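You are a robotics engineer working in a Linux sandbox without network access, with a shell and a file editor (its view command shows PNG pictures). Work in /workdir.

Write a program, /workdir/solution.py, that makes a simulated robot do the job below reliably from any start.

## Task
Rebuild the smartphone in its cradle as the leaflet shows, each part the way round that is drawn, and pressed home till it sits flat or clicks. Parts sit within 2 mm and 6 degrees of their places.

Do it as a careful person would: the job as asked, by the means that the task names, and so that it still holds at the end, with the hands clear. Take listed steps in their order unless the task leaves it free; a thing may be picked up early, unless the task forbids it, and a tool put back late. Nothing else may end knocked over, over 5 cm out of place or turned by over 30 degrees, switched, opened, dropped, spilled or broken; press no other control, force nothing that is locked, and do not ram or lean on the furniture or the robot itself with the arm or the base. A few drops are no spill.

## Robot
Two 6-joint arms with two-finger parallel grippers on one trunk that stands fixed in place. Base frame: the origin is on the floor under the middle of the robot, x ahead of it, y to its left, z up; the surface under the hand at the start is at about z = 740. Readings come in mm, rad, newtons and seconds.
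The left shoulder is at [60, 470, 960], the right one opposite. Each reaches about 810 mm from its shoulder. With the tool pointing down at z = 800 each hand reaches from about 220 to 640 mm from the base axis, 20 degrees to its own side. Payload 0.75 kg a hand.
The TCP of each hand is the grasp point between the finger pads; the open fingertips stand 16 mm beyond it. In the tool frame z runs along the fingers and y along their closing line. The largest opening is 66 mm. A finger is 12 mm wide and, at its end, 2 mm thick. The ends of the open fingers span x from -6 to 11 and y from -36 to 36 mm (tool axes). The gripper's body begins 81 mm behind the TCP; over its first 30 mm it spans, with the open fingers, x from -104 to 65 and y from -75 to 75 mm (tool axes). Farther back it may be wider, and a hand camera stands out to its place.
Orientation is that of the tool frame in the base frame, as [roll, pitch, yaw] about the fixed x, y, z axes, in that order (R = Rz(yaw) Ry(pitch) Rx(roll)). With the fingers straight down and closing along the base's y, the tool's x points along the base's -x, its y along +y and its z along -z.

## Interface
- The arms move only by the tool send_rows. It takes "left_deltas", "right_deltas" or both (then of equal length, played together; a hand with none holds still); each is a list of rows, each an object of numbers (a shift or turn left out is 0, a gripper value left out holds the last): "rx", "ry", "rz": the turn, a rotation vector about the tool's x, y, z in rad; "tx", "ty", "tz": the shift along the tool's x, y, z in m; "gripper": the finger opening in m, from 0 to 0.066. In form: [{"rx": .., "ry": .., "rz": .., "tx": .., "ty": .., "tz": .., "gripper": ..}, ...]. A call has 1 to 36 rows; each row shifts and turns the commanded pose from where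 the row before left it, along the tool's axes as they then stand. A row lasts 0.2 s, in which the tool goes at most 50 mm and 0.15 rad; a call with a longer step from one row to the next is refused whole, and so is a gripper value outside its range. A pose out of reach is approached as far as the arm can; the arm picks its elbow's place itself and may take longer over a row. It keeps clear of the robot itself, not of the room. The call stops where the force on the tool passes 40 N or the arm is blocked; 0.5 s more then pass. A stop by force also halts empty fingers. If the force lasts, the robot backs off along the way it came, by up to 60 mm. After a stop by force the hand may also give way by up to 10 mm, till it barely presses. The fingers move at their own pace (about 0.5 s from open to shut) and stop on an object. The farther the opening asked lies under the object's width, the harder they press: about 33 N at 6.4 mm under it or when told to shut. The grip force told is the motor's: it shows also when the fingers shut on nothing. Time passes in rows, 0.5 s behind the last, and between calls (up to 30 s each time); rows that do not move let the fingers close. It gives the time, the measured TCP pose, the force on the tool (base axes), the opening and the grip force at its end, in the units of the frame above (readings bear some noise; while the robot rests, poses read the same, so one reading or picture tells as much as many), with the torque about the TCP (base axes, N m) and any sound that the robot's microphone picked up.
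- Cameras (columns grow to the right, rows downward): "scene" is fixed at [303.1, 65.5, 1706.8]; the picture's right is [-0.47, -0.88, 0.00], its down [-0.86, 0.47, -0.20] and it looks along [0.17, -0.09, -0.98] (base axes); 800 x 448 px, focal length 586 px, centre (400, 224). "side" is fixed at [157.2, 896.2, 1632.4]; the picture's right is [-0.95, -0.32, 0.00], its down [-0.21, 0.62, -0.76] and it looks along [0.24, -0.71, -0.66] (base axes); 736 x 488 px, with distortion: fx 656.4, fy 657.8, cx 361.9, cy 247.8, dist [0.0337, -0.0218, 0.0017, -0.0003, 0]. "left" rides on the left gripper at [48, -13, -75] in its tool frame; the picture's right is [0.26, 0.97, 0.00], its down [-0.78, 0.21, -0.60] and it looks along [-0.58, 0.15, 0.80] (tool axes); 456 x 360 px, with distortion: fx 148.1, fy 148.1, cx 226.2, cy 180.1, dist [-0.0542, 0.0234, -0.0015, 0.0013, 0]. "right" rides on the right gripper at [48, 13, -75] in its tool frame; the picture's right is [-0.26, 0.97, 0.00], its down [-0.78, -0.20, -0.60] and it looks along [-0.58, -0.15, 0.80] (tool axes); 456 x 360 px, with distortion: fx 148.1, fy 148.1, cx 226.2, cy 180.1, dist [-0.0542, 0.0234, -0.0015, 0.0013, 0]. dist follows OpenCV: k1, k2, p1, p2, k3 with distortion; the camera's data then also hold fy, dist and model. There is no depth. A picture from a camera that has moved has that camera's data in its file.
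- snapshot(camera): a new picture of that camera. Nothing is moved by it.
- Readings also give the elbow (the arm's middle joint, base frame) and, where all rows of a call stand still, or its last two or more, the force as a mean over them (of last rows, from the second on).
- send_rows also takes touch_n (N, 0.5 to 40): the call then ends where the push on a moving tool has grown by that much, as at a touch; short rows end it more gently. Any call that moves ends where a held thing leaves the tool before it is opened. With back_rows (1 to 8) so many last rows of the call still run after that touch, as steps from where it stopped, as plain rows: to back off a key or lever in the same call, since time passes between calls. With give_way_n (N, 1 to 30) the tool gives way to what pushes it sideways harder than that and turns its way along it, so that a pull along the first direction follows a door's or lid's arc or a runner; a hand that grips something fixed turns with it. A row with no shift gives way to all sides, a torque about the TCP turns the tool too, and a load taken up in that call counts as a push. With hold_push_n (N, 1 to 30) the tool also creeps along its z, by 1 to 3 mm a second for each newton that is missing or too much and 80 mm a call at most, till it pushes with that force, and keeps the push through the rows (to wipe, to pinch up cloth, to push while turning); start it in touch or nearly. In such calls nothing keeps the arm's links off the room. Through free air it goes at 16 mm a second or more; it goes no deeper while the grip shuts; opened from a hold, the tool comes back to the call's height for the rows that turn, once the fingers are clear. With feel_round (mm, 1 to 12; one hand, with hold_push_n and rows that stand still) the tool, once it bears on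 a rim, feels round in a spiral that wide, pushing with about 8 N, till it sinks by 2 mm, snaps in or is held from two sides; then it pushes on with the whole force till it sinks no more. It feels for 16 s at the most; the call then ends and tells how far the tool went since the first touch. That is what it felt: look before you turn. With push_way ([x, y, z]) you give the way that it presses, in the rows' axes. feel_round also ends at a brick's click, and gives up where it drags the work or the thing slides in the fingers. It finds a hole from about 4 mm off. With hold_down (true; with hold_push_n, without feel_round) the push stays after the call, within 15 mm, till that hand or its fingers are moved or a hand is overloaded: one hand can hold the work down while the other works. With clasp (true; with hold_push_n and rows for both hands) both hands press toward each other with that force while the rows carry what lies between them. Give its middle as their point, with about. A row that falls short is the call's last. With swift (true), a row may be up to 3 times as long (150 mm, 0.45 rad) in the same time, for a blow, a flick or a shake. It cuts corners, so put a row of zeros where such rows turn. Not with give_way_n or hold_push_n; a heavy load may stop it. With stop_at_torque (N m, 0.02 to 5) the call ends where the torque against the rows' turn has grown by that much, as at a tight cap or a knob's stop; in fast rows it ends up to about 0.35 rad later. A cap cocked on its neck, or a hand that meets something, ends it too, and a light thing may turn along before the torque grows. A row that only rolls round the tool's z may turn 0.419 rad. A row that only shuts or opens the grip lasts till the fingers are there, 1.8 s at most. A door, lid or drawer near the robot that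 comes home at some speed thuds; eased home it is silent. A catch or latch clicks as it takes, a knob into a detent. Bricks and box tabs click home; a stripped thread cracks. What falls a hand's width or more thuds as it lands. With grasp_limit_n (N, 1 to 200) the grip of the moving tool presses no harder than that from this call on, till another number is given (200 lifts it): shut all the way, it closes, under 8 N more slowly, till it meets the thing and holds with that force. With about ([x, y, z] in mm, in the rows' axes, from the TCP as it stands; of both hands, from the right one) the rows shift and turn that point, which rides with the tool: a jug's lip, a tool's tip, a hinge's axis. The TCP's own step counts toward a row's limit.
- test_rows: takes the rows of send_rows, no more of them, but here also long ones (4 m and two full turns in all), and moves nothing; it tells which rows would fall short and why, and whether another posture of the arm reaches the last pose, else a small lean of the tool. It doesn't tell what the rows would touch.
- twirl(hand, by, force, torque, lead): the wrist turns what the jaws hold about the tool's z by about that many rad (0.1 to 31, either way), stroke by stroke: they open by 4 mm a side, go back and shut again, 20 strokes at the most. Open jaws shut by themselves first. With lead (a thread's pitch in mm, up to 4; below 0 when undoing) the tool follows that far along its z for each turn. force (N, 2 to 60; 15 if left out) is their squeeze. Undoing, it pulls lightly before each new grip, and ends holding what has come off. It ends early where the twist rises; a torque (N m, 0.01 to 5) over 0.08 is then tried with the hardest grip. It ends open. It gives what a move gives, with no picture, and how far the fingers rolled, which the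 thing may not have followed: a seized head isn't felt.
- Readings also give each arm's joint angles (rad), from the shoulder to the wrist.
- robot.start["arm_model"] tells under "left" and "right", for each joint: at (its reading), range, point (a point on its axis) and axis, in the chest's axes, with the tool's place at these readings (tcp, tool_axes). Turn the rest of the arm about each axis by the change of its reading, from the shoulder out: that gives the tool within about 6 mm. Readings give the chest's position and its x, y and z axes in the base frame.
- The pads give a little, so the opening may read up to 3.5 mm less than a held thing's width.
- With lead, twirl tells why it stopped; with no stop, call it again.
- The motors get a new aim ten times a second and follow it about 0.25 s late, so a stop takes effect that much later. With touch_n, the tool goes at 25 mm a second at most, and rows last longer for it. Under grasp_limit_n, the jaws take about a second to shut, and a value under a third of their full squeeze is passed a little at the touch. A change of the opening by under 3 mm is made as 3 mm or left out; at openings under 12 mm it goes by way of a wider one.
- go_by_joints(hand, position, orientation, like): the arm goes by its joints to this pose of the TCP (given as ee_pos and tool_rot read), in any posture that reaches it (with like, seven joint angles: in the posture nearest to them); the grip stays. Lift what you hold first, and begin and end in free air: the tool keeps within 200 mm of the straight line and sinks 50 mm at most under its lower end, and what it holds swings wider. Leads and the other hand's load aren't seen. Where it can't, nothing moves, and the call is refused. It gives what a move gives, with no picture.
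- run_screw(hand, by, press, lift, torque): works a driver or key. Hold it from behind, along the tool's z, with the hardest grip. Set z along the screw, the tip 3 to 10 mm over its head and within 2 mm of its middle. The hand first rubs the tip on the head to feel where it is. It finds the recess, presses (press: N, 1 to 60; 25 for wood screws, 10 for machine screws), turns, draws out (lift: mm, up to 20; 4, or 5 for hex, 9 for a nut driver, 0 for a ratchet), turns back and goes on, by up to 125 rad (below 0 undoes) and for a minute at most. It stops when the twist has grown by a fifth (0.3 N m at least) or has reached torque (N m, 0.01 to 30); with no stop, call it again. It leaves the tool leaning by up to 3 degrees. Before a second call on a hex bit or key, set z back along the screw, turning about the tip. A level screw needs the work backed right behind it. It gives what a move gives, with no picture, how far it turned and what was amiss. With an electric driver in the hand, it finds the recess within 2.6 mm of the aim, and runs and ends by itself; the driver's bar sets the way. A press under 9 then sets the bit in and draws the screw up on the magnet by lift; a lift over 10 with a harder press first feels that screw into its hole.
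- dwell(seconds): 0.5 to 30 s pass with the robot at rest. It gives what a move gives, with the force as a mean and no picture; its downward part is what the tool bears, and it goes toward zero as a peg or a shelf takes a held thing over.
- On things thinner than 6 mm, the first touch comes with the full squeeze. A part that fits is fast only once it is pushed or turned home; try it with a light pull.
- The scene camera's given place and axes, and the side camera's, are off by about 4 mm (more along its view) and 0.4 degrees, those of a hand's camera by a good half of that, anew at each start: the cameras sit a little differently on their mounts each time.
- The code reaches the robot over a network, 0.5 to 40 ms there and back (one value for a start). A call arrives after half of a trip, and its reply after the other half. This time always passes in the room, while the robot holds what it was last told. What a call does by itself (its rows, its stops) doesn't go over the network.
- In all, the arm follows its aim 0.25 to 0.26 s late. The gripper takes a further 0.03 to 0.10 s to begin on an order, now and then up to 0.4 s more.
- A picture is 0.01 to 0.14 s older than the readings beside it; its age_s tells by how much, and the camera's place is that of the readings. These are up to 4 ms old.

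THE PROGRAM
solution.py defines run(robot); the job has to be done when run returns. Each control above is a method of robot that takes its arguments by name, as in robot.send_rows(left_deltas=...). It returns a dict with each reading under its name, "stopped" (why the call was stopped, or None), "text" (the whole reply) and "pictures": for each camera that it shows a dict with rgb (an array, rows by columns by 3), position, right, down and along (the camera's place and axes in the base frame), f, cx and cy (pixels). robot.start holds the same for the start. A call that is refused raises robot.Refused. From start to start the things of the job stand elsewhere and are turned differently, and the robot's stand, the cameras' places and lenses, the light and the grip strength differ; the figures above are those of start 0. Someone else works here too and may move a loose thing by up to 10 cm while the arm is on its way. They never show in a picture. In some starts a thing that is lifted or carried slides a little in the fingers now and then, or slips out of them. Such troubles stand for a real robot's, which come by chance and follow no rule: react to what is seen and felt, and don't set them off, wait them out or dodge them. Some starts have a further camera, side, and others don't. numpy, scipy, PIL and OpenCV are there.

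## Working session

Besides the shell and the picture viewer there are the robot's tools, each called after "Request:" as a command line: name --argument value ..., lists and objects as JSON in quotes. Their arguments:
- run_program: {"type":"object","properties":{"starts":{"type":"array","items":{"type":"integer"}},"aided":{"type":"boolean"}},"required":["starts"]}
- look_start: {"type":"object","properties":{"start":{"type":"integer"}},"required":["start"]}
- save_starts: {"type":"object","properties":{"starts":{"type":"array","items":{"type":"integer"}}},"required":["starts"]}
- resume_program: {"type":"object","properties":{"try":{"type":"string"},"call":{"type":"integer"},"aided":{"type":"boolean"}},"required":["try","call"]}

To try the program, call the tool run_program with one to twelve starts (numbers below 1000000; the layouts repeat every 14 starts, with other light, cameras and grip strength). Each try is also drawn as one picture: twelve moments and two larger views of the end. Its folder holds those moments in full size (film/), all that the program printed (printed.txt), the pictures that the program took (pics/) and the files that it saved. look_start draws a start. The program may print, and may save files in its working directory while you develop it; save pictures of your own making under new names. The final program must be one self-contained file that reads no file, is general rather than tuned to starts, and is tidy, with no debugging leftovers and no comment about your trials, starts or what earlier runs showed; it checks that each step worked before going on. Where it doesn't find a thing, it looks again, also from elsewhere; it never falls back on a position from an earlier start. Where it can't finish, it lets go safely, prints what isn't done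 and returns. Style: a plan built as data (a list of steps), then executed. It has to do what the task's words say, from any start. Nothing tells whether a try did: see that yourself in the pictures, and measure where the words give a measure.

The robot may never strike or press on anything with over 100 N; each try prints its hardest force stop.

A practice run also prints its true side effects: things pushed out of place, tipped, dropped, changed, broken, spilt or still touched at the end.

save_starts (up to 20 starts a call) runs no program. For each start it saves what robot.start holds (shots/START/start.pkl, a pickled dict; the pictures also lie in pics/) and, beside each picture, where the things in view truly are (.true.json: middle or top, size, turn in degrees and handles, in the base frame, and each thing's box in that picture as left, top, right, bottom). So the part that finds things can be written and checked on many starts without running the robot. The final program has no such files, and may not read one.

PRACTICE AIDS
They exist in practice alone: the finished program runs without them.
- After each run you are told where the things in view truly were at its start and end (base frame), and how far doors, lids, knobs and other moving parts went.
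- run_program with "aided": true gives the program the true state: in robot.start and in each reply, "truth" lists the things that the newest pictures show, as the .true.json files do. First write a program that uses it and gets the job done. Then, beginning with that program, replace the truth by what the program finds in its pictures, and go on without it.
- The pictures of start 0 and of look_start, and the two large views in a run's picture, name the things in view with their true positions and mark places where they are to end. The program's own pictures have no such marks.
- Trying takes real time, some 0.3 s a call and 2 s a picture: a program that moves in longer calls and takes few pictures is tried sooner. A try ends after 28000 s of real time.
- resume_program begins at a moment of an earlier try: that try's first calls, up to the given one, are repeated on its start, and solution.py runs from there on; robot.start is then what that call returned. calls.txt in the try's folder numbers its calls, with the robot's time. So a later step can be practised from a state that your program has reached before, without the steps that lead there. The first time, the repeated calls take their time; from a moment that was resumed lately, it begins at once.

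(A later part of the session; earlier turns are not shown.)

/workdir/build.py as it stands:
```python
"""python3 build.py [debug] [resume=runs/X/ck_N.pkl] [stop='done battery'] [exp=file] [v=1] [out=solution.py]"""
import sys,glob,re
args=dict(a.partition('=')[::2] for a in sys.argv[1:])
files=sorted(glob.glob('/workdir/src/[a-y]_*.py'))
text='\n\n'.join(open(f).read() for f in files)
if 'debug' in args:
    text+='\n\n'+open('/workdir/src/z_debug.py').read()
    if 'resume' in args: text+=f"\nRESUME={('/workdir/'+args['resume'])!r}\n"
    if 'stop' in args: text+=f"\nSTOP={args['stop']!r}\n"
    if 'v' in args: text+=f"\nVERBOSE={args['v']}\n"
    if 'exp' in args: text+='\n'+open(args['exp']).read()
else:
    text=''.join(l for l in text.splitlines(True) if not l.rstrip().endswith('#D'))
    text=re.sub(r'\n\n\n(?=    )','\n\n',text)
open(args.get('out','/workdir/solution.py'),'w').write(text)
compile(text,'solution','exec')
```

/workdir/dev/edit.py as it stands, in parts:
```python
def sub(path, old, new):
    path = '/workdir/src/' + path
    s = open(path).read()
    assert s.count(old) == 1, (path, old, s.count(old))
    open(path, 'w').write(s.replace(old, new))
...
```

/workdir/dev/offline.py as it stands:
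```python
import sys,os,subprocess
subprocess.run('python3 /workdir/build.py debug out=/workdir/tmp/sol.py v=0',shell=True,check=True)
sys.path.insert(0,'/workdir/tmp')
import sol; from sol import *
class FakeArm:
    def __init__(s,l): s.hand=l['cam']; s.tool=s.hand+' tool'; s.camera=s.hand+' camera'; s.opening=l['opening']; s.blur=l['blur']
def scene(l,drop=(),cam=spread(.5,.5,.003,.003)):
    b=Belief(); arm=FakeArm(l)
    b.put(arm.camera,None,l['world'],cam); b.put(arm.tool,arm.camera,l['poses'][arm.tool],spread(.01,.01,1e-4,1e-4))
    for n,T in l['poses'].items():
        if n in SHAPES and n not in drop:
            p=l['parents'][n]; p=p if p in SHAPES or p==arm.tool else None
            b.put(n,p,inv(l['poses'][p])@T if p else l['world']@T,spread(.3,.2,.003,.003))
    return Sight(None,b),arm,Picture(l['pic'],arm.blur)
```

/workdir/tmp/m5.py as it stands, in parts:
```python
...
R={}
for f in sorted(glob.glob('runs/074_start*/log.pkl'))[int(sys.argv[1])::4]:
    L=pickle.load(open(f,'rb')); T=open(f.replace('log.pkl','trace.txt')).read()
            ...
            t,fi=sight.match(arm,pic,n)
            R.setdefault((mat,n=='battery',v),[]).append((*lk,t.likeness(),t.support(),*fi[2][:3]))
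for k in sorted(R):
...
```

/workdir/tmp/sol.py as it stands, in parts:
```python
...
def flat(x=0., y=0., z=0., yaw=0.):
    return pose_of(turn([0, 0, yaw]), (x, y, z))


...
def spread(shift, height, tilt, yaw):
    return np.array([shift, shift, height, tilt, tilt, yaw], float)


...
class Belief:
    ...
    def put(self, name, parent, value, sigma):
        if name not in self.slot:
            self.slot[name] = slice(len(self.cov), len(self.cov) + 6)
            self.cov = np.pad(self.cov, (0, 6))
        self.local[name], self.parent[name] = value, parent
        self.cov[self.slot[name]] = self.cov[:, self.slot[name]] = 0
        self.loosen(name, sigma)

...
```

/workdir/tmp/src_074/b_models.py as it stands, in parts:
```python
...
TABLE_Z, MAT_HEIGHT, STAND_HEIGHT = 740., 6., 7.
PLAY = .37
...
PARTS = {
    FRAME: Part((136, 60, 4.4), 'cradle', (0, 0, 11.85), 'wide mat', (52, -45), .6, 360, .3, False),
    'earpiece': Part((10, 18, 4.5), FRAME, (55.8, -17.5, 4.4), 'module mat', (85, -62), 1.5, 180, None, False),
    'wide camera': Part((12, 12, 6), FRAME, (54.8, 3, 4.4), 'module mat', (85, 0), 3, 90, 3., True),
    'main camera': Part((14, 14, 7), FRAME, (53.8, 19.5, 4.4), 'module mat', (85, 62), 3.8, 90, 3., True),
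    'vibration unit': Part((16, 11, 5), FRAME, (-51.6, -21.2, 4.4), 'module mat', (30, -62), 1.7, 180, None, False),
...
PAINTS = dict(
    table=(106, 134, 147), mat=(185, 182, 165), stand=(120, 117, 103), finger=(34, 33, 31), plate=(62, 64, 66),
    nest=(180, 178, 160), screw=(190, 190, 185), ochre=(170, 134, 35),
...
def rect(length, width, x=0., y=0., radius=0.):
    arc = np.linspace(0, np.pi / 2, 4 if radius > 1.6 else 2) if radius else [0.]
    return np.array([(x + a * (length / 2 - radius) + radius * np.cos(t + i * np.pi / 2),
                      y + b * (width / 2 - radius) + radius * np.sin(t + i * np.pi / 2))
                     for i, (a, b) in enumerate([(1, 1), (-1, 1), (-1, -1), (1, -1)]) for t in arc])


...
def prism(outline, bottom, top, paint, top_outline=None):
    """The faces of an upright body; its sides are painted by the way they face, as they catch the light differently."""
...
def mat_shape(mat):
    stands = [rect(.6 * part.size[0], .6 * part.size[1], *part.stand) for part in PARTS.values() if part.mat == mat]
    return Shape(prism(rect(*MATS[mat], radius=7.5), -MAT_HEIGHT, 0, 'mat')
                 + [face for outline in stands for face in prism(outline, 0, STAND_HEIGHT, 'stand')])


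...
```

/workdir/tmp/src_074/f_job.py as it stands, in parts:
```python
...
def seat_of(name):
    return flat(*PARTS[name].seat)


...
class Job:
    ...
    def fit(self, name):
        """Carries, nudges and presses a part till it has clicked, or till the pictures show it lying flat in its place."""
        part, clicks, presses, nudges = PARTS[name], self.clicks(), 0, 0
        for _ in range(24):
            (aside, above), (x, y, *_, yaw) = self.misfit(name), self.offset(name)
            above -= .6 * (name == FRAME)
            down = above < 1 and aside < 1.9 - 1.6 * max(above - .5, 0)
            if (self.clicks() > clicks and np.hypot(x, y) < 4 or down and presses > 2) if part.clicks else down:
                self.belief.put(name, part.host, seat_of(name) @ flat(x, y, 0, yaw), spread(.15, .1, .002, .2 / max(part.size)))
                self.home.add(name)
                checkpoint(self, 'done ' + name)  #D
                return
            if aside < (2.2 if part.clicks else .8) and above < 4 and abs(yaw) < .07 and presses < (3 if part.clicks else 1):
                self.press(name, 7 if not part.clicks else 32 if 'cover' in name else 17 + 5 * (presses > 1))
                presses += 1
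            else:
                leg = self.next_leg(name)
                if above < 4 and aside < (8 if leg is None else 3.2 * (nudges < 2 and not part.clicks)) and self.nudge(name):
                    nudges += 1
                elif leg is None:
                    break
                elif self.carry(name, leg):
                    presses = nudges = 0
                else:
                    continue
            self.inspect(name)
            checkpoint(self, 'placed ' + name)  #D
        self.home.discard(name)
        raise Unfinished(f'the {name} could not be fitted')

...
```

```bash
cd /workdir && sed -i "s/^V=.*/V={'72mat':(.72,'mat')}/; s/(mat,n=='battery',v)/(n,v)/; s/\[int(sys.argv\[1\])::4\]/[int(sys.argv[1])::2]/" tmp/m5.py && (python3 tmp/m5.py 0 > tmp/o0.txt & sleep 6; python3 tmp/m5.py 1 > tmp/o1.txt; wait; cat tmp/o0.txt; echo; cat tmp/o1.txt; python3 tmp/pk1.py 074 | head -30)
```

```text
('battery', '72mat') 6 mat like/sup [0.9  0.81] part [0.93 0.78] shift mean [0.16 0.19 1.49] rms [0.25 0.23 1.51]
('board cover', '72mat') 6 mat like/sup [0.93 0.81] part [0.92 0.75] shift mean [-0.19  0.13  1.79] rms [0.22 0.38 1.83]
('card reader', '72mat') 6 mat like/sup [0.92 0.78] part [0.95 0.74] shift mean [ 0.09  0.07 -1.17] rms [0.13 0.11 1.23]
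('charging socket', '72mat') 6 mat like/sup [0.87 0.78] part [0.95 0.82] shift mean [-0.1   0.15  0.46] rms [0.13 0.15 0.53]
('chip shield', '72mat') 6 mat like/sup [0.9  0.77] part [0.92 0.8 ] shift mean [-0.09  0.01 -0.11] rms [0.14 0.2  1.21]
('earpiece', '72mat') 6 mat like/sup [0.89 0.79] part [0.97 0.88] shift mean [0.11 0.01 0.14] rms [0.13 0.07 0.35]
('loudspeaker', '72mat') 4 mat like/sup [0.88 0.78] part [0.97 0.82] shift mean [0.02 0.13 0.44] rms [0.05 0.18 0.5 ]
('main board', '72mat') 7 mat like/sup [0.91 0.79] part [0.93 0.82] shift mean [ 0.07 -0.5   0.72] rms [0.18 0.8  0.75]
('main camera', '72mat') 5 mat like/sup [0.87 0.75] part [0.97 0.78] shift mean [ 0.16  0.01 -0.19] rms [0.17 0.05 0.23]
('screen frame', '72mat') 6 mat like/sup [0.84 0.78] part [0.92 0.57] shift mean [ 0.33 -0.06  0.33] rms [0.39 0.12 0.39]
('speaker cover', '72mat') 6 mat like/sup [0.92 0.77] part [0.97 0.81] shift mean [-0.09  0.03  0.23] rms [0.1  0.08 0.25]
('vibration unit', '72mat') 6 mat like/sup [0.92 0.81] part [0.96 0.71] shift mean [-0.01  0.11 -1.12] rms [0.04 0.11 1.16]
('wide camera', '72mat') 6 mat like/sup [0.79 0.69] part [0.95 0.8 ] shift mean [0.15 0.05 0.07] rms [0.15 0.07 0.41]

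('battery', '72mat') 6 mat like/sup [0.91 0.81] part [0.94 0.78] shift mean [0.16 0.12 1.29] rms [0.45 0.15 1.42]
('board cover', '72mat') 6 mat like/sup [0.93 0.82] part [0.9 0.7] shift mean [-0.01 -0.17  1.32] rms [0.06 0.2  1.36]
('card reader', '72mat') 6 mat like/sup [0.92 0.78] part [0.96 0.74] shift mean [ 0.08  0.23 -1.41] rms [0.09 0.25 1.42]
('charging socket', '72mat') 6 mat like/sup [0.86 0.78] part [0.93 0.81] shift mean [-0.11  0.04  0.61] rms [0.14 0.08 0.66]
('chip shield', '72mat') 6 mat like/sup [0.9  0.78] part [0.88 0.78] shift mean [ 0.03 -0.04  0.09] rms [0.09 0.08 0.75]
('earpiece', '72mat') 6 mat like/sup [0.89 0.79] part [0.97 0.89] shift mean [ 0.05 -0.02  0.39] rms [0.09 0.07 0.47]
('loudspeaker', '72mat') 6 mat like/sup [0.91 0.82] part [0.97 0.79] shift mean [0.07 0.12 0.52] rms [0.1  0.15 0.57]
('main board', '72mat') 6 mat like/sup [0.91 0.79] part [0.92 0.83] shift mean [ 0.05 -0.23  0.69] rms [0.13 0.24 0.7 ]
('main camera', '72mat') 6 mat like/sup [0.9  0.78] part [0.97 0.76] shift mean [ 0.16  0.06 -0.32] rms [0.18 0.07 0.38]
('screen frame', '72mat') 6 mat like/sup [0.89 0.81] part [0.92 0.59] shift mean [ 0.22 -0.02  0.4 ] rms [0.29 0.05 0.43]
('speaker cover', '72mat') 6 mat like/sup [0.93 0.79] part [0.98 0.83] shift mean [-0.05 -0.07  0.26] rms [0.1  0.11 0.3 ]
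('vibration unit', '72mat') 6 mat like/sup [0.91 0.81] part [0.95 0.68] shift mean [-0.07  0.12 -1.36] rms [0.12 0.13 1.47]
('wide camera', '72mat') 6 mat like/sup [0.86 0.76] part [0.95 0.8 ] shift mean [ 0.1  -0.01  0.39] rms [0.11 0.05 0.43]
back cover       phone  n=  1 bite 4.0: mean 4.34 sd 0.00 [4.3 4.3] highest tip 4.5  diff 0.33 max 0.3
back cover       table  n= 13 bite 4.0: mean 5.24 sd 0.72 [4.3 6.7] highest tip 7.5  diff 0.87 max 6.4
battery          phone  n=  2 bite 1.8: mean 3.10 sd 0.14 [3.0 3.2] highest tip 3.3  diff 0.16 max 0.2
battery          stand  n=  6 bite 1.8: mean 0.93 sd 1.94 [-1.6 4.4] highest tip 4.7  diff 0.81 max 1.5
battery          table  n= 19 bite 1.8: mean 2.35 sd 0.56 [1.3 3.7] highest tip 3.9  diff 0.34 max 1.0
board cover      stand  n=  8 bite -1.3: mean -0.79 sd 0.76 [-2.3 0.6] highest tip 0.8  diff 0.27 max 0.9
board cover      table  n=  5 bite -1.3: mean 0.80 sd 0.31 [0.4 1.3] highest tip 1.3  diff 0.46 max 0.7
card reader      stand  n=  5 bite 0.3: mean 0.63 sd 0.46 [-0.2 1.1] highest tip 1.1  diff 0.14 max 0.3
card reader      table  n=  8 bite 0.3: mean 1.52 sd 0.27 [1.0 1.9] highest tip 2.0  diff 0.20 max 0.3
charging socket  stand  n= 11 bite 2.3: mean 2.99 sd 0.59 [2.1 4.2] highest tip 4.3  diff 0.05 max 0.2
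charging socket  table  n=  1 bite 2.3: mean 3.06 sd 0.00 [3.1 3.1] highest tip 3.1  diff 0.03 max 0.0
chip shield      phone  n=  1 bite 0.3: mean 1.71 sd 0.00 [1.7 1.7] highest tip 1.7  diff 0.02 max 0.0
chip shield      stand  n=  7 bite 0.3: mean 1.06 sd 0.31 [0.7 1.6] highest tip 1.7  diff 0.23 max 0.4
chip shield      table  n=  6 bite 0.3: mean 0.87 sd 0.27 [0.5 1.4] highest tip 1.5  diff 0.30 max 0.5
earpiece         stand  n=  5 bite 1.5: mean 1.78 sd 0.42 [1.4 2.6] highest tip 2.6  diff 0.05 max 0.1
earpiece         table  n=  8 bite 1.5: mean 2.28 sd 0.39 [1.8 2.9] highest tip 2.9  diff 0.11 max 0.5
loudspeaker      stand  n= 11 bite 2.0: mean 2.54 sd 0.64 [1.0 3.8] highest tip 3.9  diff 0.09 max 0.1
loudspeaker      table  n=  1 bite 2.0: mean 3.41 sd 0.00 [3.4 3.4] highest tip 3.5  diff 0.12 max 0.1
main board       phone  n=  1 bite 0.4: mean 1.08 sd 0.00 [1.1 1.1] highest tip 1.7  diff 1.31 max 1.3
main board       stand  n=  9 bite 0.4: mean 0.48 sd 0.51 [-0.3 1.3] highest tip 1.3  diff 0.38 max 0.7
main board       table  n=  3 bite 0.4: mean 0.33 sd 1.08 [-1.0 1.7] highest tip 1.8  diff 0.44 max 0.6
main camera      stand  n=  4 bite 3.8: mean 5.10 sd 0.49 [4.6 5.6] highest tip 5.6  diff 0.02 max 0.0
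main camera      table  n=  9 bite 3.8: mean 4.59 sd 0.41 [4.1 5.5] highest tip 5.5  diff 0.04 max 0.1
screen frame     stand  n=  8 bite 0.6: mean 1.08 sd 0.56 [0.1 2.1] highest tip 2.2  diff 0.16 max 0.5
screen frame     table  n=  4 bite 0.6: mean 1.19 sd 0.23 [0.8 1.4] highest tip 1.5  diff 0.13 max 0.2
speaker cover    stand  n= 11 bite -1.3: mean -1.33 sd 0.55 [-2.0 -0.2] highest tip -0.2  diff 0.31 max 1.0
speaker cover    table  n=  1 bite -1.3: mean 0.50 sd 0.00 [0.5 0.5] highest tip 0.6  diff 0.21 max 0.2
vibration unit   stand  n= 12 bite 1.7: mean 2.19 sd 0.39 [1.6 2.9] highest tip 2.9  diff 0.02 max 0.1
wide camera      stand  n=  5 bite 3.0: mean 3.32 sd 0.48 [2.8 4.2] highest tip 4.2  diff 0.03 max 0.0
wide camera      table  n=  8 bite 3.0: mean 4.17 sd 0.43 [3.7 4.9] highest tip 4.9  diff 0.03 max 0.1
```

```bash
cd /workdir && cat > tmp/ed.py <<'E'
from edit import *
sub('src/b_models.py', """    stands = [rect(.6 * part.size[0], .6 * part.size[1], *part.stand) for part in PARTS.values() if part.mat == mat]""",
"""    stands = [rect(.72 * part.size[0], .72 * part.size[1], *part.stand) for part in PARTS.values() if part.mat == mat]""")
sub('src/b_models.py', "prism(outline, 0, STAND_HEIGHT, 'stand')", "prism(outline, 0, STAND_HEIGHT, 'mat')")
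sub('src/b_models.py', " stand=(120, 117, 103),", "")
sub('src/f_job.py', """                self.belief.put(name, part.host, seat_of(name) @ flat(x, y, 0, yaw), spread(.15, .1, .002, .2 / max(part.size)))
""", """                seated = seat_of(name) @ flat(*np.clip((x, y), -PLAY, PLAY), 0, yaw)
                self.belief.put(name, part.host, seated, spread(.15, .1, .002, .2 / max(part.size)))
""")
E
cat dev/edit.py; PYTHONPATH=dev python3 tmp/ed.py; grep -n "'stand'" src/*; grep -h "INSPECT screen frame" runs/074_*/trace.txt | cut -c1-100
```

```text
def sub(path, old, new):
    path = '/workdir/src/' + path
    s = open(path).read()
    assert s.count(old) == 1, (path, old, s.count(old))
    open(path, 'w').write(s.replace(old, new))
def between(path, first, last, new):
    path = '/workdir/src/' + path
    s = open(path).read()
    a = s.index(first); b = s.index(last, a) if last else len(s)
    open(path, 'w').write(s[:a] + new + s[b:])
src/b_models.py:142:                 + [face for outline in stands for face in prism(outline, 0, STAND_HEIGHT, 'stand')])
  INSPECT screen frame 3 [-0.3   0.25 -0.01 -0.74 -0.76 -0.24] misfit [0.31 0.06]
  INSPECT screen frame 3 [ 0.25 -0.48  0.13 -1.02 -2.02 -0.15] misfit [0.49 0.29]
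  INSPECT screen frame 3 [-0.04 -0.01  0.04 -1.84 -1.74  3.15] misfit [0.22 0.21]
  INSPECT screen frame 3 [-0.17  0.2   0.19  0.81  1.59  3.78] misfit [0.45 0.32]
  INSPECT screen frame 3 [-0.2  -0.21  0.08 -2.48 -2.16  3.05] misfit [0.42 0.3 ]
  INSPECT screen frame 3 [ 0.07  0.08  0.07 -4.32 -1.99 -1.29] misfit [0.16 0.33]
  INSPECT screen frame 3 [ 0.36  0.08 -0.01  0.01  0.12  1.69] misfit [ 0.41 -0.  ]
  INSPECT screen frame 3 [ 0.05 -0.13  0.18  0.17 -1.05 -3.43] misfit [0.36 0.25]
  INSPECT screen frame 3 [ 0.32 -0.18  0.15 -1.87 -0.29 -0.93] misfit [0.35 0.22]
  INSPECT screen frame 3 [ 0.04  0.18 -0.   -2.55 -1.4  -0.05] misfit [0.18 0.17]
  INSPECT screen frame 3 [ 0.33 -0.33  0.21 -0.37 -0.33 -1.12] misfit [0.41 0.24]
  INSPECT screen frame 3 [ 0.17 -0.22  0.12 -1.8  -2.25 -0.11] misfit [0.23 0.33]Traceback (most recent call last):
  File "/workdir/tmp/ed.py", line 2, in <module>
    sub('src/b_models.py', """    stands = [rect(.6 * part.size[0], .6 * part.size[1], *part.stand) for part in PARTS.values() if part.mat == mat]""",
    ~~~^^^^^^^^^^^^^^^^^^^^^^^^^^^^^^^^^^^^^^^^^^^^^^^^^^^^^^^^^^^^^^^^^^^^^^^^^^^^^^^^^^^^^^^^^^^^^^^^^^^^^^^^^^^^^^^^^^^^^^^^^^^^^^^^^^^^^^^^^^^^^^^
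    """    stands = [rect(.72 * part.size[0], .72 * part.size[1], *part.stand) for part in PARTS.values() if part.mat == mat]""")
    ^^^^^^^^^^^^^^^^^^^^^^^^^^^^^^^^^^^^^^^^^^^^^^^^^^^^^^^^^^^^^^^^^^^^^^^^^^^^^^^^^^^^^^^^^^^^^^^^^^^^^^^^^^^^^^^^^^^^^^^^^^^^^
  File "/workdir/dev/edit.py", line 3, in sub
    s = open(path).read()
        ~~~~^^^^^^
FileNotFoundError: [Errno 2] No such file or directory: '/workdir/src/src/b_models.py'
```

```bash
cd /workdir && sed -i "s#'src/#'#g" tmp/ed.py && PYTHONPATH=dev python3 tmp/ed.py; grep -n "'stand'" src/*; diff -r tmp/src_074 src; python3 build.py debug v=-1
```

```text
diff -r tmp/src_074/b_models.py src/b_models.py
33c33
<     table=(106, 134, 147), mat=(185, 182, 165), stand=(120, 117, 103), finger=(34, 33, 31), plate=(62, 64, 66),
---
>     table=(106, 134, 147), mat=(185, 182, 165), finger=(34, 33, 31), plate=(62, 64, 66),
140c140
<     stands = [rect(.6 * part.size[0], .6 * part.size[1], *part.stand) for part in PARTS.values() if part.mat == mat]
---
>     stands = [rect(.72 * part.size[0], .72 * part.size[1], *part.stand) for part in PARTS.values() if part.mat == mat]
142c142
<                  + [face for outline in stands for face in prism(outline, 0, STAND_HEIGHT, 'stand')])
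---
>                  + [face for outline in stands for face in prism(outline, 0, STAND_HEIGHT, 'mat')])
diff -r tmp/src_074/f_job.py src/f_job.py
576c576,577
<                 self.belief.put(name, part.host, seat_of(name) @ flat(x, y, 0, yaw), spread(.15, .1, .002, .2 / max(part.size)))
---
>                 seated = seat_of(name) @ flat(*np.clip((x, y), -PLAY, PLAY), 0, yaw)
>                 self.belief.put(name, part.host, seated, spread(.15, .1, .002, .2 / max(part.size)))
```

Request:
run_program --starts '[84,85,86,87,88,89,90,91,92,93,94,95]' --aided true

```text
start 84: the program ran to its end; ended at 1331 s after 769 calls; force stops 0; side effects: none; picture: runs/075_start84/film.png
truly, at the start (base frame, mm): screen frame middle [553.0, 212.0, 756.0], turned -92.0 degrees; earpiece middle [559.0, -226.0, 755.0], turned -86.0 degrees; loudspeaker middle [496.0, -106.0, 756.0], turned -86.0 degrees; vibration unit middle [504.0, -230.0, 756.0], turned -86.0 degrees; main board middle [416.0, 217.0, 755.0], turned -92.0 degrees; flat battery pack middle [420.0, 307.0, 756.0], turned -92.0 degrees; main camera middle [551.0, -103.0, 756.0], turned -86.0 degrees; wide camera middle [555.0, -164.0, 756.0], turned -86.0 degrees; charging socket block middle [500.0, -168.0, 756.0], turned -86.0 degrees; chip shield middle [443.0, -137.0, 754.0], turned -86.0 degrees; card reader middle [447.0, -207.0, 754.0], turned -86.0 degrees; board cover middle [385.0, -131.0, 754.0], turned -86.0 degrees; speaker cover middle [391.0, -220.0, 754.0], turned -86.0 degrees; back cover middle [400.0, 62.0, 744.0], turned 5.0 degrees; module mat middle [470.0, -170.0, 746.0], turned -86.0 degrees; wide plug middle [354.0, -458.0, 744.0], turned -90.0 degrees
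truly, at the end (base frame, mm): screen frame middle [540.0, 45.0, 761.0], turned -90.0 degrees; earpiece middle [596.0, 27.0, 764.0], turned -90.0 degrees; loudspeaker middle [488.0, 60.0, 765.0], turned -90.0 degrees; vibration unit middle [489.0, 23.0, 765.0], turned -90.0 degrees; main board middle [572.0, 44.0, 764.0], turned -90.0 degrees; flat battery pack middle [529.0, 45.0, 765.0], turned -90.0 degrees; main camera middle [594.0, 64.0, 766.0], turned -90.0 degrees; wide camera middle [595.0, 48.0, 765.0], turned -90.0 degrees; charging socket block middle [489.0, 39.0, 765.0], turned -90.0 degrees; chip shield middle [572.0, 56.0, 766.0], turned -92.0 degrees; card reader middle [572.0, 30.0, 766.0], turned -91.0 degrees; board cover middle [572.0, 45.0, 768.0], turned -90.0 degrees; speaker cover middle [489.0, 45.0, 768.0], turned -90.0 degrees; back cover middle [540.0, 45.0, 766.0], turned -90.0 degrees; wide plug middle [354.0, -458.0, 744.0], turned -90.0 degrees; wide parts mat middle [503.0, 259.0, 746.0], turned -92.0 degrees
FINISHED
END calls 769 pictures 195 cpu 118

start 85: the program ran to its end; ended at 1160 s after 697 calls; force stops 0; side effects: none; picture: runs/075_start85/film.png
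truly, at the start (base frame, mm): screen frame middle [525.0, 181.0, 756.0], turned -90.0 degrees; earpiece middle [600.0, -229.0, 755.0], turned -86.0 degrees; loudspeaker middle [536.0, -109.0, 756.0], turned -86.0 degrees; vibration unit middle [545.0, -233.0, 756.0], turned -86.0 degrees; main board middle [388.0, 181.0, 755.0], turned -90.0 degrees; flat battery pack middle [388.0, 271.0, 756.0], turned -90.0 degrees; main camera middle [591.0, -105.0, 756.0], turned -86.0 degrees; wide camera middle [595.0, -167.0, 756.0], turned -86.0 degrees; charging socket block middle [540.0, -171.0, 756.0], turned -86.0 degrees; chip shield middle [483.0, -140.0, 754.0], turned -86.0 degrees; card reader middle [488.0, -210.0, 754.0], turned -86.0 degrees; board cover middle [425.0, -134.0, 754.0], turned -86.0 degrees; speaker cover middle [432.0, -224.0, 754.0], turned -86.0 degrees; back cover middle [562.0, 311.0, 750.0], turned 135.0 degrees; wide parts mat middle [473.0, 226.0, 746.0], turned -90.0 degrees; module mat middle [510.0, -173.0, 746.0], turned -86.0 degrees
truly, at the end (base frame, mm): screen frame middle [540.0, 45.0, 761.0], turned -90.0 degrees; earpiece middle [596.0, 28.0, 764.0], turned -90.0 degrees; loudspeaker middle [488.0, 61.0, 765.0], turned -90.0 degrees; vibration unit middle [488.0, 24.0, 765.0], turned -89.0 degrees; main board middle [571.0, 45.0, 764.0], turned -90.0 degrees; flat battery pack middle [528.0, 45.0, 765.0], turned -90.0 degrees; main camera middle [594.0, 65.0, 766.0], turned -91.0 degrees; wide camera middle [595.0, 48.0, 765.0], turned -92.0 degrees; charging socket block middle [488.0, 40.0, 765.0], turned -90.0 degrees; chip shield middle [571.0, 57.0, 766.0], turned -92.0 degrees; card reader middle [571.0, 31.0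, 766.0], turned -90.0 degrees; board cover middle [572.0, 45.0, 768.0], turned -90.0 degrees; speaker cover middle [488.0, 45.0, 768.0], turned -90.0 degrees; back cover middle [540.0, 45.0, 766.0], turned -90.0 degrees; wide plug middle [354.0, -458.0, 744.0], turned -90.0 degrees; wide parts mat middle [473.0, 226.0, 746.0], turned -90.0 degrees
FINISHED
END calls 697 pictures 176 cpu 107

start 86: the program ran to its end; ended at 1184 s after 740 calls; force stops 0; side effects: none; picture: runs/075_start86/film.png
truly, at the start (base frame, mm): screen frame middle [552.0, 103.0, 756.0], turned -78.0 degrees; earpiece middle [548.0, -359.0, 755.0], turned -104.0 degrees; loudspeaker middle [526.0, -225.0, 756.0], turned -104.0 degrees; vibration unit middle [495.0, -345.0, 756.0], turned -104.0 degrees; main board middle [418.0, 75.0, 755.0], turned -78.0 degrees; flat battery pack middle [400.0, 163.0, 756.0], turned -78.0 degrees; main camera middle [579.0, -239.0, 756.0], turned -104.0 degrees; wide camera middle [564.0, -299.0, 756.0], turned -104.0 degrees; charging socket block middle [510.0, -285.0, 756.0], turned -104.0 degrees; chip shield middle [466.0, -238.0, 754.0], turned -104.0 degrees; card reader middle [448.0, -306.0, 754.0], turned -104.0 degrees; board cover middle [413.0, -214.0, 754.0], turned -104.0 degrees; speaker cover middle [391.0, -301.0, 754.0], turned -104.0 degrees; back cover middle [525.0, 219.0, 750.0], turned -93.0 degrees; wide parts mat middle [492.0, 136.0, 746.0], turned -78.0 degrees; wide plug middle [354.0, -558.0, 744.0], turned -90.0 degrees
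truly, at the end (base frame, mm): screen frame middle [540.0, -55.0, 761.0], turned -90.0 degrees; loudspeaker middle [489.0, -39.0, 765.0], turned -90.0 degrees; vibration unit middle [489.0, -76.0, 765.0], turned -90.0 degrees; main board middle [572.0, -54.0, 764.0], turned -90.0 degrees; flat battery pack middle [529.0, -55.0, 765.0], turned -90.0 degrees; main camera middle [594.0, -35.0, 766.0], turned -90.0 degrees; charging socket block middle [489.0, -60.0, 765.0], turned -90.0 degrees; chip shield middle [572.0, -43.0, 766.0], turned -88.0 degrees; card reader middle [572.0, -68.0, 766.0], turned -91.0 degrees; board cover middle [572.0, -55.0, 768.0], turned -91.0 degrees; speaker cover middle [489.0, -55.0, 768.0], turned -90.0 degrees; back cover middle [540.0, -55.0, 766.0], turned -90.0 degrees; module mat middle [481.0, -278.0, 746.0], turned -104.0 degrees; top cap middle [444.0, 505.0, 751.0], turned -90.0 degrees; wide plug middle [354.0, -558.0, 744.0], turned -90.0 degrees; control board middle [502.0, 505.0, 758.0], turned -90.0 degrees
FINISHED
END calls 740 pictures 174 cpu 104

start 87: the program ran to its end; ended at 1202 s after 715 calls; force stops 0; side effects: none; picture: runs/075_start87/film.png
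truly, at the start (base frame, mm): screen frame middle [570.0, 210.0, 756.0], turned -80.0 degrees; earpiece middle [604.0, -277.0, 755.0], turned -97.0 degrees; loudspeaker middle [564.0, -147.0, 756.0], turned -97.0 degrees; vibration unit middle [549.0, -270.0, 756.0], turned -97.0 degrees; main board middle [435.0, 186.0, 755.0], turned -80.0 degrees; flat battery pack middle [419.0, 274.0, 756.0], turned -80.0 degrees; main camera middle [619.0, -154.0, 756.0], turned -97.0 degrees; wide camera middle [611.0, -216.0, 756.0], turned -97.0 degrees; charging socket block middle [557.0, -209.0, 756.0], turned -97.0 degrees; chip shield middle [506.0, -167.0, 754.0], turned -97.0 degrees; card reader middle [498.0, -237.0, 754.0], turned -97.0 degrees; board cover middle [451.0, -151.0, 754.0], turned -97.0 degrees; speaker cover middle [440.0, -240.0, 754.0], turned -97.0 degrees; back cover middle [595.0, 354.0, 748.0], turned 80.0 degrees; module mat middle [527.0, -205.0, 746.0], turned -97.0 degrees; wide plug middle [354.0, -458.0, 744.0], turned -90.0 degrees
truly, at the end (base frame, mm): screen frame middle [540.0, 45.0, 761.0], turned -90.0 degrees; earpiece middle [596.0, 27.0, 764.0], turned -90.0 degrees; loudspeaker middle [489.0, 61.0, 765.0], turned -90.0 degrees; vibration unit middle [488.0, 24.0, 765.0], turned -90.0 degrees; main board middle [572.0, 45.0, 764.0], turned -90.0 degrees; flat battery pack middle [529.0, 45.0, 765.0], turned -90.0 degrees; main camera middle [594.0, 64.0, 766.0], turned -90.0 degrees; wide camera middle [595.0, 48.0, 765.0], turned -91.0 degrees; charging socket block middle [488.0, 39.0, 765.0], turned -90.0 degrees; chip shield middle [572.0, 56.0, 766.0], turned -92.0 degrees; card reader middle [572.0, 31.0,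 766.0], turned -91.0 degrees; board cover middle [572.0, 45.0, 768.0], turned -90.0 degrees; speaker cover middle [488.0, 45.0, 768.0], turned -90.0 degrees; back cover middle [540.0, 45.0, 766.0], turned -90.0 degrees; wide plug middle [354.0, -458.0, 744.0], turned -90.0 degrees; wide parts mat middle [510.0, 245.0, 746.0], turned -80.0 degrees
FINISHED
END calls 715 pictures 175 cpu 111

start 88: the program ran to its end; ended at 1178 s after 732 calls; force stops 0; side effects: none; picture: runs/075_start88/film.png
truly, at the start (base frame, mm): screen frame middle [570.0, 149.0, 756.0], turned -84.0 degrees; earpiece middle [553.0, -305.0, 755.0], turned -104.0 degrees; loudspeaker middle [530.0, -172.0, 756.0], turned -104.0 degrees; vibration unit middle [500.0, -292.0, 756.0], turned -104.0 degrees; main board middle [434.0, 136.0, 755.0], turned -84.0 degrees; flat battery pack middle [425.0, 225.0, 756.0], turned -84.0 degrees; main camera middle [583.0, -185.0, 756.0], turned -104.0 degrees; wide camera middle [568.0, -245.0, 756.0], turned -104.0 degrees; charging socket block middle [515.0, -232.0, 756.0], turned -104.0 degrees; chip shield middle [470.0, -184.0, 754.0], turned -104.0 degrees; card reader middle [453.0, -252.0, 754.0], turned -104.0 degrees; board cover middle [417.0, -161.0, 754.0], turned -104.0 degrees; speaker cover middle [395.0, -248.0, 754.0], turned -104.0 degrees; back cover middle [534.0, 320.0, 748.0], turned 64.0 degrees; module mat middle [486.0, -224.0, 746.0], turned -104.0 degrees; wide plug middle [354.0, -508.0, 744.0], turned -90.0 degrees
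truly, at the end (base frame, mm): screen frame middle [540.0, -5.0, 761.0], turned -90.0 degrees; earpiece middle [596.0, -22.0, 764.0], turned -90.0 degrees; loudspeaker middle [488.0, 11.0, 765.0], turned -90.0 degrees; vibration unit middle [488.0, -26.0, 765.0], turned -89.0 degrees; main board middle [572.0, -5.0, 764.0], turned -90.0 degrees; flat battery pack middle [528.0, -5.0, 765.0], turned -90.0 degrees; main camera middle [594.0, 15.0, 766.0], turned -90.0 degrees; wide camera middle [595.0, -2.0, 765.0], turned -89.0 degrees; charging socket block middle [488.0, -11.0, 765.0], turned -91.0 degrees; chip shield middle [572.0, 7.0, 766.0], turned -92.0 degrees; card reader middle [572.0, -19.0, 766.0], turned -91.0 degrees; board cover middle [572.0, -5.0, 768.0], turned -92.0 degrees; speaker cover middle [488.0, -5.0, 768.0], turned -90.0 degrees; back cover middle [540.0, -5.0, 766.0], turned -90.0 degrees; wide plug middle [354.0, -508.0, 744.0], turned -90.0 degrees; power button middle [385.0, 520.0, 754.0], turned -90.0 degrees
FINISHED
END calls 732 pictures 179 cpu 113

start 89: the program ran to its end; ended at 1048 s after 657 calls; force stops 0; side effects: none; picture: runs/075_start89/film.png
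truly, at the start (base frame, mm): screen frame middle [545.0, 153.0, 756.0], turned -80.0 degrees; earpiece middle [625.0, -315.0, 755.0], turned -86.0 degrees; loudspeaker middle [562.0, -195.0, 756.0], turned -86.0 degrees; vibration unit middle [570.0, -318.0, 756.0], turned -86.0 degrees; main board middle [410.0, 129.0, 755.0], turned -80.0 degrees; flat battery pack middle [394.0, 217.0, 756.0], turned -80.0 degrees; main camera middle [616.0, -191.0, 756.0], turned -86.0 degrees; wide camera middle [621.0, -253.0, 756.0], turned -86.0 degrees; charging socket block middle [566.0, -257.0, 756.0], turned -86.0 degrees; chip shield middle [509.0, -226.0, 754.0], turned -86.0 degrees; card reader middle [514.0, -295.0, 754.0], turned -86.0 degrees; board cover middle [451.0, -220.0, 754.0], turned -86.0 degrees; speaker cover middle [457.0, -309.0, 754.0], turned -86.0 degrees; back cover middle [559.0, 280.0, 750.0], turned 121.0 degrees; module mat middle [536.0, -259.0, 746.0], turned -86.0 degrees; wide plug middle [354.0, -558.0, 744.0], turned -90.0 degrees
truly, at the end (base frame, mm): screen frame middle [540.0, -55.0, 761.0], turned -90.0 degrees; earpiece middle [596.0, -72.0, 764.0], turned -90.0 degrees; loudspeaker middle [488.0, -39.0, 765.0], turned -90.0 degrees; vibration unit middle [488.0, -76.0, 765.0], turned -90.0 degrees; main board middle [572.0, -55.0, 764.0], turned -90.0 degrees; flat battery pack middle [529.0, -55.0, 765.0], turned -90.0 degrees; main camera middle [594.0, -35.0, 766.0], turned -91.0 degrees; wide camera middle [595.0, -52.0, 765.0], turned -90.0 degrees; charging socket block middle [488.0, -60.0, 765.0], turned -90.0 degrees; chip shield middle [572.0, -43.0, 766.0], turned -90.0 degrees; card reader middle [572.0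, -69.0, 766.0], turned -91.0 degrees; board cover middle [572.0, -55.0, 768.0], turned -90.0 degrees; speaker cover middle [488.0, -55.0, 768.0], turned -90.0 degrees; back cover middle [540.0, -55.0, 766.0], turned -90.0 degrees; top cap middle [444.0, 505.0, 751.0], turned -90.0 degrees; module mat middle [536.0, -259.0, 746.0], turned -86.0 degrees
FINISHED
END calls 657 pictures 172 cpu 100

start 90: the program ran to its end; ended at 1279 s after 769 calls; force stops 0; side effects: none; picture: runs/075_start90/film.png
truly, at the start (base frame, mm): screen frame middle [540.0, 188.0, 756.0], turned -101.0 degrees; earpiece middle [575.0, -265.0, 755.0], turned -100.0 degrees; loudspeaker middle [542.0, -134.0, 756.0], turned -100.0 degrees; vibration unit middle [521.0, -256.0, 756.0], turned -100.0 degrees; main board middle [405.0, 215.0, 755.0], turned -101.0 degrees; flat battery pack middle [423.0, 303.0, 756.0], turned -101.0 degrees; main camera middle [596.0, -143.0, 756.0], turned -100.0 degrees; wide camera middle [585.0, -204.0, 756.0], turned -100.0 degrees; charging socket block middle [531.0, -195.0, 756.0], turned -100.0 degrees; chip shield middle [483.0, -151.0, 754.0], turned -100.0 degrees; card reader middle [471.0, -220.0, 754.0], turned -100.0 degrees; board cover middle [428.0, -131.0, 754.0], turned -100.0 degrees; speaker cover middle [413.0, -220.0, 754.0], turned -100.0 degrees; back cover middle [523.0, 305.0, 750.0], turned -15.0 degrees; module mat middle [501.0, -190.0, 746.0], turned -100.0 degrees; wide plug middle [354.0, -458.0, 744.0], turned -90.0 degrees
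truly, at the end (base frame, mm): screen frame middle [540.0, 45.0, 761.0], turned -90.0 degrees; earpiece middle [596.0, 27.0, 764.0], turned -90.0 degrees; loudspeaker middle [489.0, 60.0, 765.0], turned -90.0 degrees; vibration unit middle [488.0, 23.0, 765.0], turned -90.0 degrees; main board middle [572.0, 44.0, 764.0], turned -90.0 degrees; flat battery pack middle [529.0, 45.0, 765.0], turned -90.0 degrees; main camera middle [594.0, 64.0, 766.0], turned -90.0 degrees; wide camera middle [595.0, 48.0, 765.0], turned -91.0 degrees; charging socket block middle [488.0, 39.0, 765.0], turned -90.0 degrees; chip shield middle [572.0, 56.0, 766.0], turned -90.0 degrees; card reader middle [572.0, 30.0, 766.0], turned -90.0 degrees; board cover middle [572.0, 45.0, 768.0], turned -90.0 degrees; speaker cover middle [488.0, 45.0, 768.0], turned -89.0 degrees; back cover middle [540.0, 45.0, 766.0], turned -90.0 degrees; wide plug middle [354.0, -458.0, 744.0], turned -90.0 degrees; wide parts mat middle [498.0, 242.0, 746.0], turned -101.0 degrees
FINISHED
END calls 769 pictures 185 cpu 106

start 91: the program ran to its end; ended at 1254 s after 765 calls; force stops 0; side effects: none; picture: runs/075_start91/film.png
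truly, at the start (base frame, mm): screen frame middle [565.0, 200.0, 756.0], turned -94.0 degrees; earpiece middle [579.0, -274.0, 755.0], turned -95.0 degrees; loudspeaker middle [535.0, -146.0, 756.0], turned -95.0 degrees; vibration unit middle [524.0, -270.0, 756.0], turned -95.0 degrees; main board middle [429.0, 211.0, 755.0], turned -94.0 degrees; flat battery pack middle [436.0, 300.0, 756.0], turned -94.0 degrees; main camera middle [590.0, -151.0, 756.0], turned -95.0 degrees; wide camera middle [584.0, -213.0, 756.0], turned -95.0 degrees; charging socket block middle [529.0, -208.0, 756.0], turned -95.0 degrees; chip shield middle [478.0, -168.0, 754.0], turned -95.0 degrees; card reader middle [472.0, -238.0, 754.0], turned -95.0 degrees; board cover middle [422.0, -153.0, 754.0], turned -95.0 degrees; speaker cover middle [414.0, -243.0, 754.0], turned -95.0 degrees; back cover middle [496.0, 121.0, 750.0], turned -102.0 degrees; module mat middle [500.0, -205.0, 746.0], turned -95.0 degrees; wide plug middle [354.0, -458.0, 744.0], turned -90.0 degrees
truly, at the end (base frame, mm): screen frame middle [540.0, 45.0, 761.0], turned -90.0 degrees; earpiece middle [596.0, 27.0, 764.0], turned -90.0 degrees; loudspeaker middle [488.0, 60.0, 765.0], turned -90.0 degrees; vibration unit middle [488.0, 24.0, 765.0], turned -90.0 degrees; main board middle [572.0, 45.0, 764.0], turned -90.0 degrees; flat battery pack middle [528.0, 45.0, 765.0], turned -90.0 degrees; main camera middle [594.0, 64.0, 766.0], turned -90.0 degrees; wide camera middle [595.0, 48.0, 765.0], turned -90.0 degrees; charging socket block middle [488.0, 39.0, 765.0], turned -89.0 degrees; chip shield middle [572.0, 56.0, 766.0], turned -91.0 degrees; card reader middle [572.0, 31.0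, 766.0], turned -90.0 degrees; board cover middle [572.0, 45.0, 768.0], turned -90.0 degrees; speaker cover middle [488.0, 45.0, 768.0], turned -91.0 degrees; back cover middle [540.0, 45.0, 766.0], turned -90.0 degrees; wide plug middle [354.0, -458.0, 744.0], turned -90.0 degrees; wide parts mat middle [517.0, 249.0, 746.0], turned -94.0 degrees
FINISHED
END calls 765 pictures 191 cpu 111

start 92: the program ran to its end; ended at 1039 s after 650 calls; force stops 0; side effects: none; picture: runs/075_start92/film.png
truly, at the start (base frame, mm): screen frame middle [553.0, 155.0, 756.0], turned -75.0 degrees; earpiece middle [607.0, -311.0, 755.0], turned -93.0 degrees; loudspeaker middle [559.0, -184.0, 756.0], turned -93.0 degrees; vibration unit middle [553.0, -308.0, 756.0], turned -93.0 degrees; main board middle [421.0, 120.0, 755.0], turned -75.0 degrees; flat battery pack middle [398.0, 207.0, 756.0], turned -75.0 degrees; main camera middle [614.0, -187.0, 756.0], turned -93.0 degrees; wide camera middle [611.0, -249.0, 756.0], turned -93.0 degrees; charging socket block middle [556.0, -246.0, 756.0], turned -93.0 degrees; chip shield middle [503.0, -208.0, 754.0], turned -93.0 degrees; card reader middle [499.0, -278.0, 754.0], turned -93.0 degrees; board cover middle [446.0, -195.0, 754.0], turned -93.0 degrees; speaker cover middle [442.0, -285.0, 754.0], turned -93.0 degrees; back cover middle [510.0, 272.0, 750.0], turned 53.0 degrees; module mat middle [526.0, -244.0, 746.0], turned -93.0 degrees; wide parts mat middle [491.0, 185.0, 746.0], turned -75.0 degrees
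truly, at the end (base frame, mm): screen frame middle [540.0, -55.0, 761.0], turned -90.0 degrees; earpiece middle [596.0, -72.0, 764.0], turned -90.0 degrees; loudspeaker middle [489.0, -39.0, 765.0], turned -90.0 degrees; vibration unit middle [489.0, -76.0, 765.0], turned -90.0 degrees; main board middle [572.0, -54.0, 764.0], turned -90.0 degrees; flat battery pack middle [529.0, -55.0, 765.0], turned -90.0 degrees; main camera middle [594.0, -35.0, 766.0], turned -91.0 degrees; wide camera middle [595.0, -52.0, 765.0], turned -90.0 degrees; charging socket block middle [489.0, -60.0, 765.0], turned -91.0 degrees; chip shield middle [572.0, -43.0, 766.0], turned -91.0 degrees; card reader middle [572.0, -68.0, 766.0], turned -91.0 degrees; board cover middle [572.0, -55.0, 768.0], turned -91.0 degrees; speaker cover middle [489.0, -55.0, 768.0], turned -90.0 degrees; back cover middle [540.0, -55.0, 766.0], turned -90.0 degrees; power button middle [385.0, 470.0, 754.0], turned -90.0 degrees; top cap middle [444.0, 505.0, 751.0], turned -90.0 degrees
FINISHED
END calls 650 pictures 172 cpu 105

start 93: the program ran to its end; ended at 1299 s after 795 calls; force stops 0; side effects: none; picture: runs/075_start93/film.png
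truly, at the start (base frame, mm): screen frame middle [531.0, 227.0, 756.0], turned -88.0 degrees; earpiece middle [579.0, -154.0, 755.0], turned -87.0 degrees; loudspeaker middle [518.0, -33.0, 756.0], turned -87.0 degrees; vibration unit middle [524.0, -157.0, 756.0], turned -87.0 degrees; main board middle [394.0, 222.0, 755.0], turned -88.0 degrees; flat battery pack middle [391.0, 312.0, 756.0], turned -88.0 degrees; main camera middle [573.0, -30.0, 756.0], turned -87.0 degrees; wide camera middle [576.0, -92.0, 756.0], turned -87.0 degrees; charging socket block middle [521.0, -95.0, 756.0], turned -87.0 degrees; chip shield middle [464.0, -63.0, 754.0], turned -87.0 degrees; card reader middle [468.0, -133.0, 754.0], turned -87.0 degrees; board cover middle [407.0, -56.0, 754.0], turned -87.0 degrees; speaker cover middle [412.0, -146.0, 754.0], turned -87.0 degrees; back cover middle [514.0, 391.0, 749.0], turned -15.0 degrees; wide parts mat middle [477.0, 270.0, 746.0], turned -88.0 degrees; module mat middle [491.0, -96.0, 746.0], turned -87.0 degrees
truly, at the end (base frame, mm): screen frame middle [540.0, 95.0, 761.0], turned -90.0 degrees; earpiece middle [596.0, 77.0, 764.0], turned -90.0 degrees; loudspeaker middle [489.0, 110.0, 765.0], turned -90.0 degrees; vibration unit middle [489.0, 74.0, 765.0], turned -90.0 degrees; flat battery pack middle [529.0, 95.0, 765.0], turned -90.0 degrees; main camera middle [594.0, 114.0, 766.0], turned -90.0 degrees; wide camera middle [595.0, 98.0, 765.0], turned -90.0 degrees; charging socket block middle [489.0, 89.0, 765.0], turned -91.0 degrees; chip shield middle [572.0, 106.0, 766.0], turned -91.0 degrees; card reader middle [572.0, 81.0, 766.0], turned -91.0 degrees; board cover middle [572.0, 95.0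, 768.0], turned -90.0 degrees; speaker cover middle [489.0, 95.0, 768.0], turned -89.0 degrees; back cover middle [540.0, 95.0, 766.0], turned -90.0 degrees; wide plug middle [354.0, -408.0, 744.0], turned -90.0 degrees; wide parts mat middle [477.0, 270.0, 746.0], turned -88.0 degrees; charging lead middle [266.0, -461.0, 742.0]
FINISHED
END calls 795 pictures 182 cpu 114

start 94: the program ran to its end; ended at 1206 s after 714 calls; force stops 0; side effects: none; picture: runs/075_start94/film.png
truly, at the start (base frame, mm): screen frame middle [550.0, 207.0, 756.0], turned -69.0 degrees; earpiece middle [535.0, -189.0, 755.0], turned -98.0 degrees; loudspeaker middle [499.0, -58.0, 756.0], turned -98.0 degrees; vibration unit middle [481.0, -181.0, 756.0], turned -98.0 degrees; main board middle [421.0, 159.0, 755.0], turned -69.0 degrees; flat battery pack middle [390.0, 244.0, 756.0], turned -69.0 degrees; main camera middle [553.0, -66.0, 756.0], turned -98.0 degrees; wide camera middle [544.0, -128.0, 756.0], turned -98.0 degrees; charging socket block middle [490.0, -120.0, 756.0], turned -98.0 degrees; chip shield middle [440.0, -77.0, 754.0], turned -98.0 degrees; card reader middle [430.0, -146.0, 754.0], turned -98.0 degrees; board cover middle [385.0, -59.0, 754.0], turned -98.0 degrees; speaker cover middle [373.0, -148.0, 754.0], turned -98.0 degrees; back cover middle [519.0, 349.0, 750.0], turned -104.0 degrees; module mat middle [460.0, -115.0, 746.0], turned -98.0 degrees; wide parts mat middle [485.0, 231.0, 746.0], turned -69.0 degrees
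truly, at the end (base frame, mm): screen frame middle [540.0, 45.0, 761.0], turned -90.0 degrees; earpiece middle [596.0, 27.0, 764.0], turned -90.0 degrees; loudspeaker middle [488.0, 60.0, 765.0], turned -90.0 degrees; vibration unit middle [489.0, 23.0, 765.0], turned -90.0 degrees; main board middle [572.0, 45.0, 764.0], turned -90.0 degrees; flat battery pack middle [529.0, 45.0, 765.0], turned -90.0 degrees; main camera middle [594.0, 64.0, 766.0], turned -90.0 degrees; wide camera middle [595.0, 48.0, 765.0], turned -92.0 degrees; charging socket block middle [489.0, 39.0, 765.0], turned -90.0 degrees; chip shield middle [572.0, 56.0, 766.0], turned -92.0 degrees; card reader middle [572.0, 31.0, 766.0], turned -91.0 degrees; board cover middle [572.0, 45.0, 768.0], turned -90.0 degrees; speaker cover middle [489.0, 45.0, 768.0], turned -90.0 degrees; back cover middle [540.0, 45.0, 766.0], turned -90.0 degrees; wide plug middle [354.0, -458.0, 744.0], turned -90.0 degrees; wide parts mat middle [485.0, 231.0, 746.0], turned -69.0 degrees
FINISHED
END calls 714 pictures 175 cpu 110

start 95: the program ran to its end; ended at 837 s after 291 calls; force stops 0; side effects: none; picture: runs/075_start95/film.png
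truly, at the start (base frame, mm): screen frame middle [533.0, 211.0, 756.0], turned -79.0 degrees; earpiece middle [618.0, -237.0, 755.0], turned -80.0 degrees; loudspeaker middle [542.0, -124.0, 756.0], turned -80.0 degrees; vibration unit middle [564.0, -246.0, 756.0], turned -80.0 degrees; main board middle [398.0, 185.0, 755.0], turned -79.0 degrees; flat battery pack middle [381.0, 274.0, 756.0], turned -79.0 degrees; main camera middle [596.0, -115.0, 756.0], turned -80.0 degrees; wide camera middle [607.0, -176.0, 756.0], turned -80.0 degrees; charging socket block middle [553.0, -185.0, 756.0], turned -80.0 degrees; chip shield middle [493.0, -161.0, 754.0], turned -80.0 degrees; card reader middle [505.0, -230.0, 754.0], turned -80.0 degrees; board cover middle [435.0, -161.0, 754.0], turned -80.0 degrees; speaker cover middle [451.0, -250.0, 754.0], turned -80.0 degrees; back cover middle [471.0, 386.0, 748.0], turned 10.0 degrees; wide parts mat middle [473.0, 245.0, 746.0], turned -79.0 degrees; module mat middle [523.0, -191.0, 746.0], turned -80.0 degrees
truly, at the end (base frame, mm): screen frame middle [540.0, 45.0, 761.0], turned -90.0 degrees; earpiece middle [596.0, 28.0, 764.0], turned -90.0 degrees; loudspeaker middle [542.0, -124.0, 756.0], turned -80.0 degrees; vibration unit middle [564.0, -246.0, 756.0], turned -80.0 degrees; main board middle [398.0, 185.0, 755.0], turned -79.0 degrees; flat battery pack middle [381.0, 274.0, 756.0], turned -79.0 degrees; main camera middle [596.0, -115.0, 756.0], turned -80.0 degrees; wide camera middle [343.0, -47.0, 743.0], turned -92.0 degrees; charging socket block middle [553.0, -185.0, 756.0], turned -80.0 degrees; chip shield middle [493.0, -161.0, 754.0], turned -80.0 degrees; card reader middle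 [505.0, -230.0, 754.0], turned -80.0 degrees; board cover middle [435.0, -161.0, 754.0], turned -80.0 degrees; speaker cover middle [451.0, -250.0, 754.0], turned -80.0 degrees; back cover middle [471.0, 386.0, 748.0], turned 10.0 degrees; module mat middle [523.0, -191.0, 746.0], turned -80.0 degrees; wide parts mat middle [473.0, 245.0, 746.0], turned -79.0 degrees
Traceback (most recent call last):
  File "solution.py", line 1711, in run
    try: experiment(job)
         ~~~~~~~~~~^^^^^
  File "solution.py", line 1700, in experiment
    action(job, *names)
    ~~~~~~^^^^^^^^^^^^^
  File "solution.py", line 1587, in fit
    raise Unfinished(f'the {name} could not be fitted')
<run_path>.Unfinished: the wide camera could not be fitted

END calls 291 pictures 72 cpu 52
```

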